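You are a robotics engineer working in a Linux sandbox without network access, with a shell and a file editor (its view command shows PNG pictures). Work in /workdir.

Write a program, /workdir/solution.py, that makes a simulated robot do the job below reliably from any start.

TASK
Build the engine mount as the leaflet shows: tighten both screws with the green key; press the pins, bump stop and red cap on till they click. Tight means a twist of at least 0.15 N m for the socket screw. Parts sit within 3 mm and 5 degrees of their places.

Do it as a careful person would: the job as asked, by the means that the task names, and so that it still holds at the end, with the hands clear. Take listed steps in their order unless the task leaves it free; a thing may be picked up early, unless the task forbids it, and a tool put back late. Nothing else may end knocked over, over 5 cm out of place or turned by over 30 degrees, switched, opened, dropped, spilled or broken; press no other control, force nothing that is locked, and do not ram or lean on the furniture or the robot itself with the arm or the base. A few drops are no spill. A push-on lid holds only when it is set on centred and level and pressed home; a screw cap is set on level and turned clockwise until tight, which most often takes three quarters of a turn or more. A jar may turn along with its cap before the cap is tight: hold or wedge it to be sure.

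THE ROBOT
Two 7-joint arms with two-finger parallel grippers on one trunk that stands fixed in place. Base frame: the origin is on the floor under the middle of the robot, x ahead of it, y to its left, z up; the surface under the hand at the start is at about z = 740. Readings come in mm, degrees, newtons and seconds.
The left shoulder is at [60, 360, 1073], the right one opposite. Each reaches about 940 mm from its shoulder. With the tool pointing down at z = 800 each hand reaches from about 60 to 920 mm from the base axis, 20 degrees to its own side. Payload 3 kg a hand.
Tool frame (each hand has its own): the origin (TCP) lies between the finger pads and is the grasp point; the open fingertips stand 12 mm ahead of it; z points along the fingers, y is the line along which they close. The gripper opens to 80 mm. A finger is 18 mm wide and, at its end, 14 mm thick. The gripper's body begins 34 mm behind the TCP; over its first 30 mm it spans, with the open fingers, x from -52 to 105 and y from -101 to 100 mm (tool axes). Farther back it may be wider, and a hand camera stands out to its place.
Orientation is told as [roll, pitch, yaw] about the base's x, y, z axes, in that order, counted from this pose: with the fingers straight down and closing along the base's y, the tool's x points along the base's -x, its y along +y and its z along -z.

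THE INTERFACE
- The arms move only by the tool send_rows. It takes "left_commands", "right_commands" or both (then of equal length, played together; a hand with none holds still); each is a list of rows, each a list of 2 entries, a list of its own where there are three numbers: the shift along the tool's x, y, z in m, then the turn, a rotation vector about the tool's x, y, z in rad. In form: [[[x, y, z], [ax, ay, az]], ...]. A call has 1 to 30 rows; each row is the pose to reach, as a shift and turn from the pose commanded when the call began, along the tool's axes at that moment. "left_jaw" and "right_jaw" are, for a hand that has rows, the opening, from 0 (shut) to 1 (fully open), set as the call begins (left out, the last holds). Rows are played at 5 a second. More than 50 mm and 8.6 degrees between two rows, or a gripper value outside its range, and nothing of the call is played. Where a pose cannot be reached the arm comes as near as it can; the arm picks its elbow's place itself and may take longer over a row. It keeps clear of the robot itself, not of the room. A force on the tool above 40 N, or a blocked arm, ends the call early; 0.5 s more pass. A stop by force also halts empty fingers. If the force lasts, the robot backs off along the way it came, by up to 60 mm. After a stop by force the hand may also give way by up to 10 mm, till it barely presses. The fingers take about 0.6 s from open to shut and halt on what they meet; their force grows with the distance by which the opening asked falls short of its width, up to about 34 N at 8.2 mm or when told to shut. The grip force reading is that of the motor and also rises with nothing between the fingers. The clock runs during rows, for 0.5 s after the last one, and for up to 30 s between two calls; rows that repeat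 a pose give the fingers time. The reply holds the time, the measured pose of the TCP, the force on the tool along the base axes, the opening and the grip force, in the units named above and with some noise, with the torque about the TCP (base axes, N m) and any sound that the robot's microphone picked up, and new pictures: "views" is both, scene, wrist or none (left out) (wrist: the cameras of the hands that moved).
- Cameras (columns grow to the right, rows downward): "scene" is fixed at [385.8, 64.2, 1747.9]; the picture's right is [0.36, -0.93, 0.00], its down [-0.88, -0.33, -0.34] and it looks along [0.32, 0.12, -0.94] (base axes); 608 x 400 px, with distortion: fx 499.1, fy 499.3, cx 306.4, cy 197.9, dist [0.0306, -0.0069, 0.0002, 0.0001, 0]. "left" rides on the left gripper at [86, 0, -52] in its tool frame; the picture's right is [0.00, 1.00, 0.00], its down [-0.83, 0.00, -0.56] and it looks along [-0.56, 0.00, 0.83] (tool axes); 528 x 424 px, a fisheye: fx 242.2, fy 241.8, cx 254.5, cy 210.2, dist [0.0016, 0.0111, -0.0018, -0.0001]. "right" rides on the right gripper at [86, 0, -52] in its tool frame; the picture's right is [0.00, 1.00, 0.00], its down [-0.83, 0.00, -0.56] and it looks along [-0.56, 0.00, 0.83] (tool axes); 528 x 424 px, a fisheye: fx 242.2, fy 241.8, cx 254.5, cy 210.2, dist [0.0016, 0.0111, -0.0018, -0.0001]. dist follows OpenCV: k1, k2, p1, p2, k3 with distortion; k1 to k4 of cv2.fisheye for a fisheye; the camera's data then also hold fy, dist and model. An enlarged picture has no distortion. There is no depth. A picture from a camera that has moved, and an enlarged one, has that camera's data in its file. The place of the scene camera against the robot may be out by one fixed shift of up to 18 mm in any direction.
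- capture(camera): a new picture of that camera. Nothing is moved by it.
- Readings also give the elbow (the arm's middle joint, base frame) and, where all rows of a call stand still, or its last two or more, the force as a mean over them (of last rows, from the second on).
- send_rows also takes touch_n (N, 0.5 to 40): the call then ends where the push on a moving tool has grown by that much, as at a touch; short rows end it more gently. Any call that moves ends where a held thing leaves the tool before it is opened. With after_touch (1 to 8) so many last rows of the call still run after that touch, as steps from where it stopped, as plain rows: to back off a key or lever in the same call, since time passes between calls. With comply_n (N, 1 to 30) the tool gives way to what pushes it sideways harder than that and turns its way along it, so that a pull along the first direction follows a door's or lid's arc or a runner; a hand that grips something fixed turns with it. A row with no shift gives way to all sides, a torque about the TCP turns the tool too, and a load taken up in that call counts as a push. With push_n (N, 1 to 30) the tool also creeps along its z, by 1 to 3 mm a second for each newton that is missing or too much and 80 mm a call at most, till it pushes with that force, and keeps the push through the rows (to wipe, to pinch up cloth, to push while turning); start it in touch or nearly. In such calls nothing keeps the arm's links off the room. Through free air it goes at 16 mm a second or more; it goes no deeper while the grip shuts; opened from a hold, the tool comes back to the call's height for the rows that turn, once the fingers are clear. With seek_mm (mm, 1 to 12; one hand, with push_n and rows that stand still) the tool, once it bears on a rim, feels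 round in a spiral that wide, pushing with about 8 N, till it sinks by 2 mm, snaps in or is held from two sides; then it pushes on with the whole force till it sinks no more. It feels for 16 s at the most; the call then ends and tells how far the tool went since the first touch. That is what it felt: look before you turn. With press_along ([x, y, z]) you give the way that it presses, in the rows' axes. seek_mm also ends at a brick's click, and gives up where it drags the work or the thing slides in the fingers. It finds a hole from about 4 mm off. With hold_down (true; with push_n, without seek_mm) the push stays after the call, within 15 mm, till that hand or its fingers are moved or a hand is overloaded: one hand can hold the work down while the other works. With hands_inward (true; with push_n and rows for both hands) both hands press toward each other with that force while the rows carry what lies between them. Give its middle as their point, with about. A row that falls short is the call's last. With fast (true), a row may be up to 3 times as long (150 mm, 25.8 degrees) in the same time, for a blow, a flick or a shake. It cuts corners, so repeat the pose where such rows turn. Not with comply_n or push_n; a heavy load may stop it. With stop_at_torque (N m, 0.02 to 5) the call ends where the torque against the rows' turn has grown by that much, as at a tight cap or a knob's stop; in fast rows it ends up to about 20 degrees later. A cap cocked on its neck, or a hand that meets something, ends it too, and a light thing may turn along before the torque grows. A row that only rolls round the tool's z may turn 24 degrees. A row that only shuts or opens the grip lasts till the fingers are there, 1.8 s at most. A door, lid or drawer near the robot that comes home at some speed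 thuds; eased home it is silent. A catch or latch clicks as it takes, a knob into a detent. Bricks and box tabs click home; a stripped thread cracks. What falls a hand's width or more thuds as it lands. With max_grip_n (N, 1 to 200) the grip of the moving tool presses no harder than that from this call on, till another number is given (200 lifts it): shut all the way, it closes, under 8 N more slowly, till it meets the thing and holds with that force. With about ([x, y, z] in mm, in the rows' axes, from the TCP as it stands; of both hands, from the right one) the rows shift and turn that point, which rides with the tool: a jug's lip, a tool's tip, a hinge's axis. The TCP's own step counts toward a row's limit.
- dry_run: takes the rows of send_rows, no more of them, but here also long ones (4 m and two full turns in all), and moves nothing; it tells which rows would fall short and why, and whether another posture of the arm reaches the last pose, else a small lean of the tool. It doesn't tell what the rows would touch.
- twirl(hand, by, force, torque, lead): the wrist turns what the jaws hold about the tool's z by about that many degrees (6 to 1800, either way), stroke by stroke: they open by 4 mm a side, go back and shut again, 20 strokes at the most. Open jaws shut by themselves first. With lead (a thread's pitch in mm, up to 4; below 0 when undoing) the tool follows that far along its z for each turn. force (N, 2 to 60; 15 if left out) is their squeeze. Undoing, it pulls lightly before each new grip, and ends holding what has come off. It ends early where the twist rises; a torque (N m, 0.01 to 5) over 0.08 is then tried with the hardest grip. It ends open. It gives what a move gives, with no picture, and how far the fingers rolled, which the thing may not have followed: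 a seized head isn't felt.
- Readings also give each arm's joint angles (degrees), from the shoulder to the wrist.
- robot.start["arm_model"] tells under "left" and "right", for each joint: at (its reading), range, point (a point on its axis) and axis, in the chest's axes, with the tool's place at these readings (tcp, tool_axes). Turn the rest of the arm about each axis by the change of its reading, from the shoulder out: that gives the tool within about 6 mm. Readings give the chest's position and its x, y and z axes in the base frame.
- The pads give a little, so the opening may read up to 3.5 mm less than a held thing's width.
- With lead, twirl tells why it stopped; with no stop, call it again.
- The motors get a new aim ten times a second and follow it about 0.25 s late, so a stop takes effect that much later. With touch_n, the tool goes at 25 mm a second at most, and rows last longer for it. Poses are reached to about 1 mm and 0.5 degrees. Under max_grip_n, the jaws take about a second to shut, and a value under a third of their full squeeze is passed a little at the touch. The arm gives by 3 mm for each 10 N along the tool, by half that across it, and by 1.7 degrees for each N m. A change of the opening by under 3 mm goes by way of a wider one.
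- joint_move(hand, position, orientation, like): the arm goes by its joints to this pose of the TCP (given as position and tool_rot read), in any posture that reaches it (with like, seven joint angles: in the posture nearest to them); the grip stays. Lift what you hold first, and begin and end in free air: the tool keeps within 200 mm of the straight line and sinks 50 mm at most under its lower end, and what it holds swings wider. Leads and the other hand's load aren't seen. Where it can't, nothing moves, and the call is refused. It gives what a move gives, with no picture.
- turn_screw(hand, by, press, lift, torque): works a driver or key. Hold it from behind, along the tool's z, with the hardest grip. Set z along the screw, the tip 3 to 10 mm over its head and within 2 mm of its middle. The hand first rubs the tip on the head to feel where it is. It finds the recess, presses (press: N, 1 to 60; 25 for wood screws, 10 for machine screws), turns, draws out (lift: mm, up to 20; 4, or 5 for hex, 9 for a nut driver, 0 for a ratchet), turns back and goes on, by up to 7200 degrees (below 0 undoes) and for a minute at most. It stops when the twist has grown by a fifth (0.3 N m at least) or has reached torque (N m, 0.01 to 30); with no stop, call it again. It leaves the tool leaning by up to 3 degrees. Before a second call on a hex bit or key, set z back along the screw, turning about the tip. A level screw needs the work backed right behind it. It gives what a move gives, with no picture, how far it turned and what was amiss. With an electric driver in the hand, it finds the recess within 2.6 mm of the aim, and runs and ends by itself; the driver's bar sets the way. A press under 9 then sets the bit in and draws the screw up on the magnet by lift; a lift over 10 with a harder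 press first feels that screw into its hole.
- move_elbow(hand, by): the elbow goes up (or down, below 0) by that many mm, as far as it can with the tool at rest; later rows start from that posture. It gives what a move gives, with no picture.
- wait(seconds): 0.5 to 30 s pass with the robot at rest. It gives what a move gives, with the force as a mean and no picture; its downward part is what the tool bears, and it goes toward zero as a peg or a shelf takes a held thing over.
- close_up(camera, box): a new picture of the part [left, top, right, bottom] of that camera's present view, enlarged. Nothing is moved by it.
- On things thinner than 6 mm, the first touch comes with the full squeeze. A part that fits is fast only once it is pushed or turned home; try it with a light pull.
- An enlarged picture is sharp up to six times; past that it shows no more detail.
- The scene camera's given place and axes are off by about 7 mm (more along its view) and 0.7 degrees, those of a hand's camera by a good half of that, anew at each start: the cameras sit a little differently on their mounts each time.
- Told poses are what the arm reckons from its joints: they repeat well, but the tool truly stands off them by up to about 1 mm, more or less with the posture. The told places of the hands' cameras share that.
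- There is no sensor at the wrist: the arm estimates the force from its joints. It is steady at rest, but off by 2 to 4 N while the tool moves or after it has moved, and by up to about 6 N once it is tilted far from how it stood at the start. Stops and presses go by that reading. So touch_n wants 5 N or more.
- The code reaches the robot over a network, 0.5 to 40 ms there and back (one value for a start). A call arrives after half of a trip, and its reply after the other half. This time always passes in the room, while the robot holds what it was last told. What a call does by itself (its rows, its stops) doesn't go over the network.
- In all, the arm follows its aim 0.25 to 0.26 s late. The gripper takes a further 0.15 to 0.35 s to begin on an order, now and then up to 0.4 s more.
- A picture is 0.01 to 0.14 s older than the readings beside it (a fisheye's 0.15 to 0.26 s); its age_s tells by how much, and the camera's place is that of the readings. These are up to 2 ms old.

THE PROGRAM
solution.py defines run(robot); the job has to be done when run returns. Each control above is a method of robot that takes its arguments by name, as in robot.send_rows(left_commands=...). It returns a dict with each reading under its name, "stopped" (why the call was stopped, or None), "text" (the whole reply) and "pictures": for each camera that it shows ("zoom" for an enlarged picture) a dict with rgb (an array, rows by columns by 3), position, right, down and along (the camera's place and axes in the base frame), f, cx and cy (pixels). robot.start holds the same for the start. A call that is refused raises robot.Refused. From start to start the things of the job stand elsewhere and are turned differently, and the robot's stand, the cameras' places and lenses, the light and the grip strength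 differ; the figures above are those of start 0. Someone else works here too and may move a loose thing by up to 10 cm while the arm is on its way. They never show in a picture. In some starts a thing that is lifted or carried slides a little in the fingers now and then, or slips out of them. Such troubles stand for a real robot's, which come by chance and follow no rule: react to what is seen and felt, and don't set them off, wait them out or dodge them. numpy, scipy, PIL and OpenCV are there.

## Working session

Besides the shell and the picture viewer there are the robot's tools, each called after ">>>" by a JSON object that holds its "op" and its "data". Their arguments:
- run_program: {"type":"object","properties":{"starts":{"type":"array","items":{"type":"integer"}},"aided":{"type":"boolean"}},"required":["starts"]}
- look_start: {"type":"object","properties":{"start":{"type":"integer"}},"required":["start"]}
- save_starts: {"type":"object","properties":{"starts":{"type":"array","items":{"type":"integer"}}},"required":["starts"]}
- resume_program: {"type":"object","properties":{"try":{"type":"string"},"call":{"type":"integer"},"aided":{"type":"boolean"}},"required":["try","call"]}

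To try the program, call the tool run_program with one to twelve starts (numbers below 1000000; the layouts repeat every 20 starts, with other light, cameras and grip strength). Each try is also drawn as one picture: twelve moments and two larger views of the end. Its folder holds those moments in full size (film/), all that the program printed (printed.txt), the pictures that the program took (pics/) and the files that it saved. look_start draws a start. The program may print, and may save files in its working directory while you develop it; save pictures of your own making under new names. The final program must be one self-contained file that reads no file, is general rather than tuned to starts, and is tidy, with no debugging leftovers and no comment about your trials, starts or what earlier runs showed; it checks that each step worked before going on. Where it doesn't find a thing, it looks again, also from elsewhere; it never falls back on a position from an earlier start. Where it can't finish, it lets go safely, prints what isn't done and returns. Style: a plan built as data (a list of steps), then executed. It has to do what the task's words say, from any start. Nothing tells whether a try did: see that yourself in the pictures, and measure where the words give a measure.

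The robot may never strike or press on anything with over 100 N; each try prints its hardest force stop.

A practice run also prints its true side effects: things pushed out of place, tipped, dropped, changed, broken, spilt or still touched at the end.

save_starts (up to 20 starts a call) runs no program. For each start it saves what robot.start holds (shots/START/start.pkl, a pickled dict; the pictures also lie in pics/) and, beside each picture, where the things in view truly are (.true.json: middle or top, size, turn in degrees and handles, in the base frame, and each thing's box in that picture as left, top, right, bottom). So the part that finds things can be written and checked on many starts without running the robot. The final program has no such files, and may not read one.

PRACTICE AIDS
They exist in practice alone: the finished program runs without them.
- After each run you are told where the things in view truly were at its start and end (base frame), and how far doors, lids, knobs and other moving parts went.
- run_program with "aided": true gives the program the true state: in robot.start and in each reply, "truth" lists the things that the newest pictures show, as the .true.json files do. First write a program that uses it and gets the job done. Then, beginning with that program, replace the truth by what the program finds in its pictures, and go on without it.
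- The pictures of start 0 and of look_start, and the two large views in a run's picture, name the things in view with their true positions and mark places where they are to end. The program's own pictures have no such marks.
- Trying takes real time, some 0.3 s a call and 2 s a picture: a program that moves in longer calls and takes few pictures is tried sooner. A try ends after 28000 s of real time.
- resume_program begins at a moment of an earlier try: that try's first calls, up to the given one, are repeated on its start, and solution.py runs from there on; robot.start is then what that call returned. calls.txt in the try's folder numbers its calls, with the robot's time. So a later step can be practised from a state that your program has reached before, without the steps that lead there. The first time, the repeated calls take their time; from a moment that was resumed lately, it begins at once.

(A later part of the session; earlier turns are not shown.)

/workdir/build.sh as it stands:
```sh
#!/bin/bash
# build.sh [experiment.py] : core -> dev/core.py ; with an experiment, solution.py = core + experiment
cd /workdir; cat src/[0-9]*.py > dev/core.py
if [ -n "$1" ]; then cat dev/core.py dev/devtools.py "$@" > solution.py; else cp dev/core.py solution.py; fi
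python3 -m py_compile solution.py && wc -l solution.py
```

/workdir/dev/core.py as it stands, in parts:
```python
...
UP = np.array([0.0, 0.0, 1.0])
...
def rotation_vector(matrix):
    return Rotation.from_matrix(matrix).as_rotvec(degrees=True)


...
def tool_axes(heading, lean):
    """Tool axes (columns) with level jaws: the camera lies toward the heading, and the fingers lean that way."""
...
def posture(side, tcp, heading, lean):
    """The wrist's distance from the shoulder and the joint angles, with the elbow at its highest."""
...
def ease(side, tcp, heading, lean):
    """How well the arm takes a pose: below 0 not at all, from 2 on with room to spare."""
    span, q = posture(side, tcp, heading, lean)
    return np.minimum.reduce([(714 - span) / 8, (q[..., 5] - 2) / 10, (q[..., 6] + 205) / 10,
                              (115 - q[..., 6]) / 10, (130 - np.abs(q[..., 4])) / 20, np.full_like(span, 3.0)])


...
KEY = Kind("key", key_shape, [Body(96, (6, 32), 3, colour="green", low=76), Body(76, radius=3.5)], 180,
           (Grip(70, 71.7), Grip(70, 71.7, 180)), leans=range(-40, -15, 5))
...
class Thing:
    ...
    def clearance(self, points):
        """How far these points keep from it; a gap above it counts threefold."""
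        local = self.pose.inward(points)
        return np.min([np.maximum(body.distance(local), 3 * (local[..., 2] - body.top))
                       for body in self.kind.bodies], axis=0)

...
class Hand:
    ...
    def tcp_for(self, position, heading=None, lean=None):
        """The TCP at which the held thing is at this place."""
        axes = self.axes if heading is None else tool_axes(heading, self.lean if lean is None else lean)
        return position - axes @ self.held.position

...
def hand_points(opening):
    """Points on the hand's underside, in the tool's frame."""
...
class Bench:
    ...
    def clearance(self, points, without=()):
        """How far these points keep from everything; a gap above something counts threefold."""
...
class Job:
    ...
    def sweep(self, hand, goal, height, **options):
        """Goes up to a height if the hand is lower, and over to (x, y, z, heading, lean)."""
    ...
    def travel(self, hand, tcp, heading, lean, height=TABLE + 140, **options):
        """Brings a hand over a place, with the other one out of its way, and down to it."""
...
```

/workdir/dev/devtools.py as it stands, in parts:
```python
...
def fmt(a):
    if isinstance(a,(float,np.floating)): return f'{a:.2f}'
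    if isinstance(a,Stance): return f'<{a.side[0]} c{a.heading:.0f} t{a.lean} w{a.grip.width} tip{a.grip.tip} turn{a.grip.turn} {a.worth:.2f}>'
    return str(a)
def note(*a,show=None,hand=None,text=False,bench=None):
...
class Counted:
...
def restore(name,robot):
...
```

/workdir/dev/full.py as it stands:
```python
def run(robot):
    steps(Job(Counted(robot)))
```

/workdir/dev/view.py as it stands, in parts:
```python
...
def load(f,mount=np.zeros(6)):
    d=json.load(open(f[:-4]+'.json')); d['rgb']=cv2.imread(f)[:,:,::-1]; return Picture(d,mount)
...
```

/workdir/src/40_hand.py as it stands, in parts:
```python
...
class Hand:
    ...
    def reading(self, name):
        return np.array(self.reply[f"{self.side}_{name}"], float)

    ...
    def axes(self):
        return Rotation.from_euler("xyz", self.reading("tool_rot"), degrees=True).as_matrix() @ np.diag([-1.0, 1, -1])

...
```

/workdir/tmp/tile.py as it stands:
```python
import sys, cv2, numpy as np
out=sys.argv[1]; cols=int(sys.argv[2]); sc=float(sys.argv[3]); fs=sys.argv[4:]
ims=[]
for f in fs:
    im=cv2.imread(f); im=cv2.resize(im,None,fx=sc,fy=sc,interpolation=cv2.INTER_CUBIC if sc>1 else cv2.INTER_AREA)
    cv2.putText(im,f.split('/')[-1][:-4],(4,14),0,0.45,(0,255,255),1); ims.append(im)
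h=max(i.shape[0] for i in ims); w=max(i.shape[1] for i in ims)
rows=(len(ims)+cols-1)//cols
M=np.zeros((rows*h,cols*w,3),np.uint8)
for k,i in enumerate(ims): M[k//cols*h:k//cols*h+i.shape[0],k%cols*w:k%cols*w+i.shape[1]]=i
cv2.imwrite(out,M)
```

```bash
cd /workdir && sed -e 's/ q=\[[^]]*\]//; s/  */ /g' runs/027_start2/log.txt | cut -c1-170; cd runs/027_start2; python3 ../../tmp/tile.py ../../tmp/a.png 5 0.55 v0*sag*
```

```text
[154] gripped 55 25 321.57 0.68 | p=[ 575.5 -111. 770. ] F=[ 0.5 -0.1 -0.6] M=[ 0.1 -0.12 0.17] w=43.6 
[156] sag 0 [-0.59 0.62 -1.12] [0.07 0.07 0.19] 0.70 #1 | p=[ 575.5 -111. 770. ] F=[ 0. -1. 0.1] M=[0.15 0.08 0.18] w=43.6 
[159] sag 1 [-1.55 0.55 -2.1 ] [0.09 9.29 0.83] 0.53 #2 | p=[ 575.1 -111.2 810. ] F=[-0.5 0.9 -4.8] M=[-0.15 0.07 -0.01] w=43.6 
[161] sag 2 [-1.48 0.49 -2.09] [0.13 9.3 0.97] 0.56 #3 | p=[ 575.1 -111.2 810. ] F=[ 0.8 1.3 -4.4] M=[-0.23 0.16 -0.1 ] w=43.6 
[165] sag 3 [-2.22 0.69 -2.38] [ 0.29 10.94 0.2 ] 0.49 #4 | p=[ 575.2 -111.2 809.9] F=[ 0.5 -0.4 -4.4] M=[0.01 0.19 0.08] w=43.6 
[167] sag 4 [-1.77 0.5 -2.46] [ 0.33 11.04 0.42] 0.50 #5 | p=[ 575.2 -111.2 809.8] F=[ 1.1 -1.5 -5. ] M=[0.03 0.33 0.08] w=43.6 
[178] gripped 45 25 314.35 0.61 | p=[ 574.3 -109.5 770. ] F=[-0.1 0. 0.9] M=[-0.01 0.07 0.17] w=42.5 
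[180] sag 0 [ 1.86 0.1 -0.73] [-0.04 -0.01 -0.83] 0.64 #6 | p=[ 574.3 -109.6 770. ] F=[-0.1 0.2 1.4] M=[-0.07 0.06 0.1 ] w=42.5 
[183] sag 1 [ 1.61 0.17 -1.19] [-0.29 1.15 -0.71] 0.75 #7 | p=[ 574.3 -109.6 809.9] F=[-0.6 0.4 -5.4] M=[-0.09 0.02 0.03] w=42.5 
[185] sag 2 [ 1.64 0.15 -1.11] [-0.3 1.23 -0.67] 0.77 #8 | p=[ 574.3 -109.6 809.9] F=[ 0.5 -0.4 -4.4] M=[-0.04 0.18 0.02] w=42.5 
[189] sag 3 [ 1.84 0.44 -1.03] [-0.31 1.41 -0.68] 0.78 #9 | p=[ 574.3 -109.6 809.5] F=[-0.6 0. -5.5] M=[0.07 0.07 0.13] w=42.5 
[191] sag 4 [ 1.66 0.17 -1.08] [-0.35 1.4 -0.65] 0.77 #10 | p=[ 574.3 -109.6 809.5] F=[-0.8 -0.1 -4.2] M=[0.03 0.09 0.1 ] w=42.5 
[202] gripped 55 0 323.88 0.53 | p=[ 579.3 -114.4 772.4] F=[-1.7 -0.3 -1.1] M=[ 0.32 -0.25 0.16] w=43.6 
[204] sag 0 [-0. 0.44 -0.8 ] [ 0.01 -0.18 0.1 ] 0.65 #11 | p=[ 579.3 -114.4 772.4] F=[-2.5 -1.2 0.4] M=[ 0.19 -0.15 -0.01] w=43.6 
[207] sag 1 [-0.6 0.12 -1.76] [-0.17 18.12 0.45] 0.39 #12 | p=[ 578.5 -114.8 811.8] F=[-1.5 -1.3 -4.4] M=[0. 0.02 0. ] w=43.6 
[209] sag 2 [-0.48 0.04 -1.78] [-0.1 18.32 0.51] 0.38 #13 | p=[ 578.5 -114.8 811.8] F=[ 0. -0.2 -4.4] M=[-0.16 0.14 -0.04] w=43.6 
[213] sag 3 [-0.79 0.14 -1.82] [-0.05 18.93 0.82] 0.41 #14 | p=[ 578.8 -114.7 812.1] F=[-0.2 0.4 -4.3] M=[-0.02 0.14 0. ] w=43.6 
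[215] sag 4 [-0.37 0.12 -1.76] [-0.11 18.54 0.5 ] 0.40 #15 | p=[ 578.9 -114.7 812.1] F=[-0.1 -0.9 -4.9] M=[ 0.05 0.12 -0.04] w=43.6 
[226] gripped 90 25 364.60 0.65 | p=[ 579.2 -114.9 770.1] F=[ 1. -0.7 0.2] M=[0.26 0.05 0.15] w=43.9 
[228] sag 0 [ 0.28 -0.21 -0.83] [-0.13 0.14 0.12] 0.81 #16 | p=[ 579.2 -114.9 770.1] F=[ 0.9 -0.5 0.6] M=[0.21 0.19 0.23] w=43.9 
[231] sag 1 [-0.19 -0.09 -1.43] [ 0.21 22.2 1.64] 0.63 #17 | p=[ 579.1 -114.8 810. ] F=[ 1.7 -0.1 -2.1] M=[0.02 0.04 0.03] w=43.9 
[233] sag 2 [-0.08 -0.14 -1.07] [-0.06 22.3 1.45] 0.55 #18 | p=[ 579.1 -114.8 810. ] F=[ 1.9 -0.1 -3.7] M=[-0.03 0.07 -0.02] w=43.9 
[237] sag 3 [-0.75 -0.09 -3.44] [ 0.95 32.71 0.01] 0.30 #19 | p=[ 578.7 -114.8 810.9] F=[ 0.4 -0.9 -3.1] M=[0.06 0.17 0.07] w=42.8 
[239] sag 4 [-0.67 -0.15 -3.68] [ 0.29 28.32 0.06] 0.29 #20 | p=[ 578.8 -114.8 810.9] F=[ 0.2 -1.9 -3.5] M=[0.17 0.16 0.17] w=42.8 
```

View /workdir/tmp/a.png

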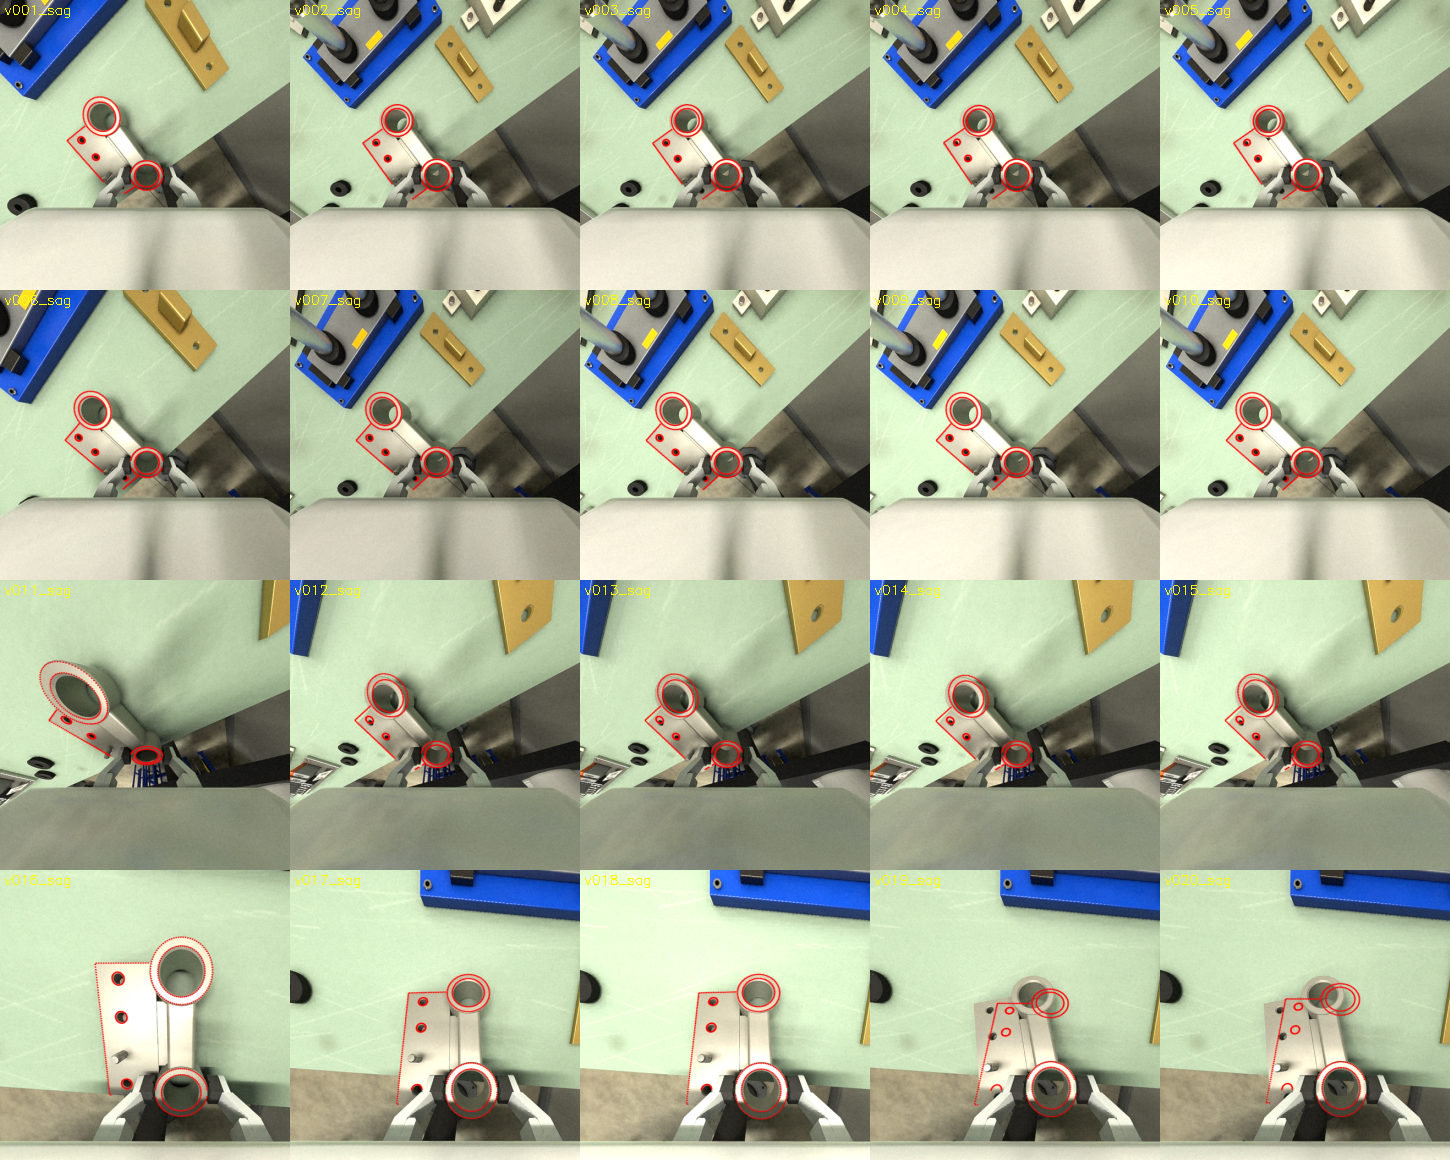

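```bash
cd /workdir
python3 -c "
import pickle;s=pickle.load(open('shots/6/start.pkl','rb'))
for side in ('right','left'):
  m=s['arm_model'][side]; js=m['joints'] if 'joints' in m else m
  print([j['range'] for j in js] if isinstance(js,list) else {k:(v.get('range') if isinstance(v,dict) else None) for k,v in js.items()})"
cat > dev/e17.py <<'EOF'
def run(robot):
    job=Job(Counted(robot))
    for side,p,c in (('right',(818,-55),405),('right',(868,-105),405),('right',(818,-5),405),('left',(818,85),-45),('left',(818,35),-45)):
        h=job.hands[side]; out=[]
        for t in (20,30,40):
            tcp=np.array([p[0]-4,p[1]-4*(1 if side=='right' else -1),900.])
            job.travel(h,np.array([680,p[1],900.]),c+(-45 if side=='right' else 45),t)
            try: job.sweep(h,[*tcp,c,t],880)
            except Trouble: pass
            rows=[[(np.array([0,0,-dz])@h.aim_axes/1000).tolist(),[0,0,0]] for dz in (30,60,100)]
            d=robot.dry_run(**{side+'_commands':rows})
            note(side,p,t,'ease',ease(side,tcp-[0,0,100],c,t),posture(side,tcp,c,t)[1].round(),np.round(h.tcp-tcp,1),np.round(rotation_vector(h.axes@tool_axes(c,t).T),1),h.reading('joint angles').round(),d['text'][:150].replace('\n',' '))
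EOF
./build.sh dev/e17.py
```

```text
{'at': None, 'range': None, 'point': None, 'axis': None, 'slides': None, 'tcp': None, 'tool_axes': None}
{'at': None, 'range': None, 'point': None, 'axis': None, 'slides': None, 'tcp': None, 'tool_axes': None}
1714 solution.py
```

>>> {"op": "resume_program", "data": {"try": "025_start2", "call": 0}}

```text
refused: call: 1 to 524 in that try
```

```bash
cd /workdir && python3 -c "
import pickle;s=pickle.load(open('shots/6/start.pkl','rb'))
for side in ('right','left'): print(s['arm_model'][side]['range'])"; sed -i "s/    job=Job(Counted(robot))/    job=restore('\/workdir\/runs\/025_start2\/state6.pkl',Counted(robot))/" dev/e17.py; ./build.sh dev/e17.py
```

```text
[[-164.0, 164.0], [-99.0, 99.0], [-164.0, 164.0], [6.0, 174.0], [-164.0, 164.0], [-33.0, 179.0], [-209.0, 119.0]]
[[-164.0, 164.0], [-99.0, 99.0], [-164.0, 164.0], [6.0, 174.0], [-164.0, 164.0], [-33.0, 179.0], [-209.0, 119.0]]
1714 solution.py
```

>>> {"op": "resume_program", "data": {"try": "025_start2", "call": 145}}

```text
start 2: the program ran to its end; ended at 431 s after 49 calls; force stops 0; side effects: none; picture: runs/028_start2/film.png
truly, at the start (base frame, mm): rubber ring middle [733.0, -119.0, 745.0], turned -80.0 degrees; rubber ring middle [729.0, 18.0, 745.0], turned 64.0 degrees; rubber ring middle [635.0, 195.0, 745.0], turned 79.0 degrees; rubber ring middle [662.0, 120.0, 745.0], turned -23.0 degrees; mount bush middle [767.0, 94.0, 756.0], turned -23.0 degrees; mount bush middle [821.0, 84.0, 756.0], turned -60.0 degrees; cast mount arm middle [624.0, -91.0, 756.0], turned 177.0 degrees; ribbed top plate middle [684.0, -268.0, 748.0], turned -176.0 degrees; socket screw middle [714.0, -341.0, 754.0], turned -90.0 degrees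; socket screw middle [714.0, -385.0, 754.0], turned -90.0 degrees; locating pin middle [714.0, -429.0, 761.0], turned -90.0 degrees; locating pin middle [762.0, -385.0, 761.0], turned -90.0 degrees; orange bump stop middle [762.0, -341.0, 761.0], turned -90.0 degrees; red thread cap middle [809.0, -550.0, 750.0], turned -139.0 degrees; green plug middle [770.0, 283.0, 763.0], turned 90.0 degrees; green plug middle [770.0, 337.0, 763.0], turned 90.0 degrees
truly, at the end (base frame, mm): rubber ring middle [817.0, -115.0, 765.0], turned 90.0 degrees; rubber ring middle [818.0, -205.0, 765.0], turned -116.0 degrees; rubber ring middle [635.0, 195.0, 745.0], turned 79.0 degrees; rubber ring middle [662.0, 120.0, 745.0], turned -23.0 degrees; mount bush middle [818.0, -115.0, 786.0], turned -93.0 degrees; mount bush middle [818.0, -205.0, 786.0], turned 0.0 degrees; cast mount arm middle [624.0, -91.0, 756.0], turned 177.0 degrees; ribbed top plate middle [684.0, -268.0, 748.0], turned -176.0 degrees; socket screw middle [714.0, -341.0, 754.0], turned -90.0 degrees; socket screw middle [714.0, -385.0, 754.0], turned -90.0 degrees; locating pin middle [714.0, -429.0, 761.0], turned -90.0 degrees; locating pin middle [762.0, -385.0, 761.0], turned -90.0 degrees; orange bump stop middle [762.0, -341.0, 761.0], turned -90.0 degrees; red thread cap middle [809.0, -550.0, 750.0], turned -139.0 degrees; mount foot middle [818.0, -160.0, 782.0], turned -90.0 degrees; green plug middle [770.0, 283.0, 763.0], turned 90.0 degrees
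```

```bash
cd /workdir && sed -e 's/  */ /g' runs/028_start2/log.txt | cut -c1-210
```

```text
[149] right (818, -55) 20 ease -1.02 [ 21. 51. 0. 72. 13. 39. -213.] [-0.2 0.2 -0.4] [-0.1 0. -0. ] [ -11. 64. 51. 70. -48. 48. -185.] every row is in reach
[151] right (818, -55) 30 ease -2.67 [ 21. 48. 0. 80. 27. 26. -225.] [ 0.4 -0.3 -0.1] [-0.1 0.1 0. ] [ -16. 64. 52. 78. -51. 33. -183.] every row is in reach
[153] right (818, -55) 40 ease -5.40 [ 23. 48. 0. 83. 52. 18. -247.] [ 0.1 -0.1 0.4] [-0.1 0. -0.2] [ -19. 65. 51. 83. -55. 19. -180.] every row is in reach
[155] right (868, -105) 20 ease -1.31 [ 16. 60. 0. 56. 13. 48. -216.] [-0.5 -0.1 -0.3] [0.1 0.3 0. ] [ -9. 71. 51. 54. -44. 54. -196.] every row is in reach
[157] right (868, -105) 30 ease -2.68 [ 16. 55. 0. 67. 26. 34. -228.] [ 0. 0.1 -0.4] [-0.1 0. 0.2] [ -16. 70. 53. 65. -46. 39. -194.] every row is in reach
[159] right (868, -105) 40 ease -4.85 [ 17. 54. 0. 72. 46. 25. -246.] [ 0.5 -0.7 0.4] [-0.2 0.1 -0.2] [ -19. 69. 52. 72. -44. 24. -196.] every row is in reach
[161] right (818, -5) 20 ease -0.42 [ 24. 56. 0. 64. 10. 42. -208.] [-0.6 0.2 -0.7] [-0.1 -0.3 -0. ] [ -3. 67. 48. 62. -46. 49. -184.] every row is in reach
[163] right (818, -5) 30 ease -1.76 [ 24. 52. 0. 74. 22. 28. -218.] [0.2 0.2 0.4] [ 0. -0. 0.1] [ -9. 66. 50. 71. -50. 34. -182.] every row is in reach
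[165] right (818, -5) 40 ease -4.33 [ 26. 51. 0. 78. 45. 17. -238.] [ 0.2 -0.2 -0.5] [ 0.1 0.1 -0.2] [ -12. 66. 48. 77. -53. 20. -178.] every row is in reach
[169] left (818, 85) 20 ease -1.39 [ 19. 49. 0. 76. 14. 38. -216.] [ 0. -0.3 0. ] [-0.2 0.1 0.1] [ -7. 56. 37. 75. -29. 41. -194.] every row is in reach
[171] left (818, 85) 30 ease -3.18 [ 19. 46. 0. 83. 30. 26. -230.] [0.2 0.1 0.1] [ 0.1 -0.1 0.1] [ -9. 53. 34. 84. -23. 25. -198.] every row is in reach
[173] left (818, 85) 40 ease -5.93 [ 21. 46. 0. 86. 55. 19. -252.] [0. 0.4 0.3] [ 0.2 -0. -0.2] [ -16. 57. 41. 88. -32. 13. -196.] every row is in reach
[175] left (818, 35) 20 ease -0.78 [ 22. 53. 0. 69. 12. 40. -211.] [0.4 0.2 0.4] [-0.1 -0. 0.1] [ -3. 60. 39. 68. -33. 44. -190.] every row is in reach
[177] left (818, 35) 30 ease -2.31 [ 23. 50. 0. 78. 25. 27. -222.] [ 0.4 -0.3 -0.2] [-0. -0. -0.2] [ -9. 60. 42. 76. -38. 30. -188.] every row is in reach
[179] left (818, 35) 40 ease -5.00 [ 24. 49. 0. 81. 49. 18. -244.] [-0.1 0.2 0.4] [0. 0.1 0.1] [ -11. 60. 41. 83. -38. 15. -188.] every row is in reach
```

```bash
cd /workdir && cat > dev/off.py <<'EOF'
from view import *
exec(open('/workdir/dev/devtools.py').read())
import core
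def note(*a,**k): print(*(fmt(x) for x in a))
core.note=note
def state(run,n): return restore(f'/workdir/runs/{run}/state{n}.pkl',None)
EOF
cat > dev/t12.py <<'EOF'
from off import *
j=state('025_start2',14); h=j.hands['right']; goal=h.load.pose
lean=np.degrees(np.arctan2(h.held.axes[0,2],-h.held.axes[2,2])); print(lean,h.held.position,goal.position,goal.yaw,h.load is j.key)
tcp=h.tcp_for(goal.position,180,lean); print(tcp,ease('right',tcp,180,lean),ease('right',tcp+106*UP,180,lean),posture('right',tcp+106*UP,180,lean))
P=tcp+hand_points(75)@tool_axes(180,lean).T
print(Thing(KEY,goal).clearance(P).min(),j.bench.clearance(P,[h.load]).min())
EOF
cd dev; python3 t12.py; cd ../runs/025_start2;  python3 ../../tmp/tile.py ../../tmp/a.png 4 0.7 v039* v004* v005* v013*
```

```text
-25.056714744446758 [36.83  1.17 80.02] [ 857.45 -380.    744.  ] -0.1702513121552148 True
[ 856.92 -381.17  832.08] 1.7535790455623423 2.617969434013057 (np.float64(630.0417128905804), array([-1.56, 42.09, -0.  , 84.69,  1.4 , 28.18, -2.64]))
1.3211216670669899 232.4512092178228
```

View /workdir/tmp/a.png

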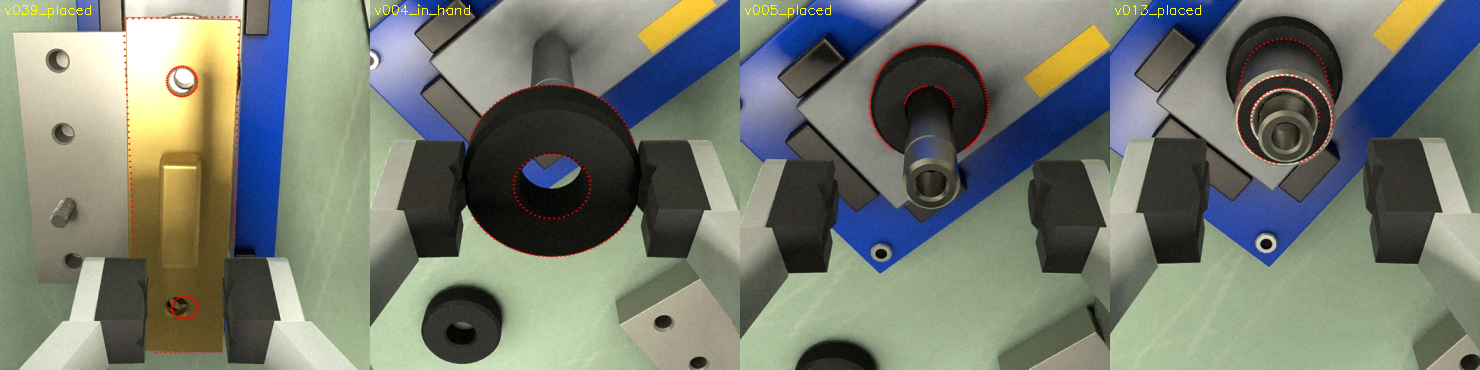

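```bash
cd /workdir && wc -l src/*.py dev/devtools.py dev/full.py && cat build.sh
```

```text
  161 src/10_geometry.py
  230 src/20_pictures.py
  217 src/30_shapes.py
  160 src/40_hand.py
  151 src/45_plan.py
  100 src/50_survey.py
  597 src/60_job.py
   86 dev/devtools.py
    2 dev/full.py
 1704 total
#!/bin/bash
# build.sh [experiment.py] : core -> dev/core.py ; with an experiment, solution.py = core + experiment
cd /workdir; cat src/[0-9]*.py > dev/core.py
if [ -n "$1" ]; then cat dev/core.py dev/devtools.py "$@" > solution.py; else cp dev/core.py solution.py; fi
python3 -m py_compile solution.py && wc -l solution.py
```

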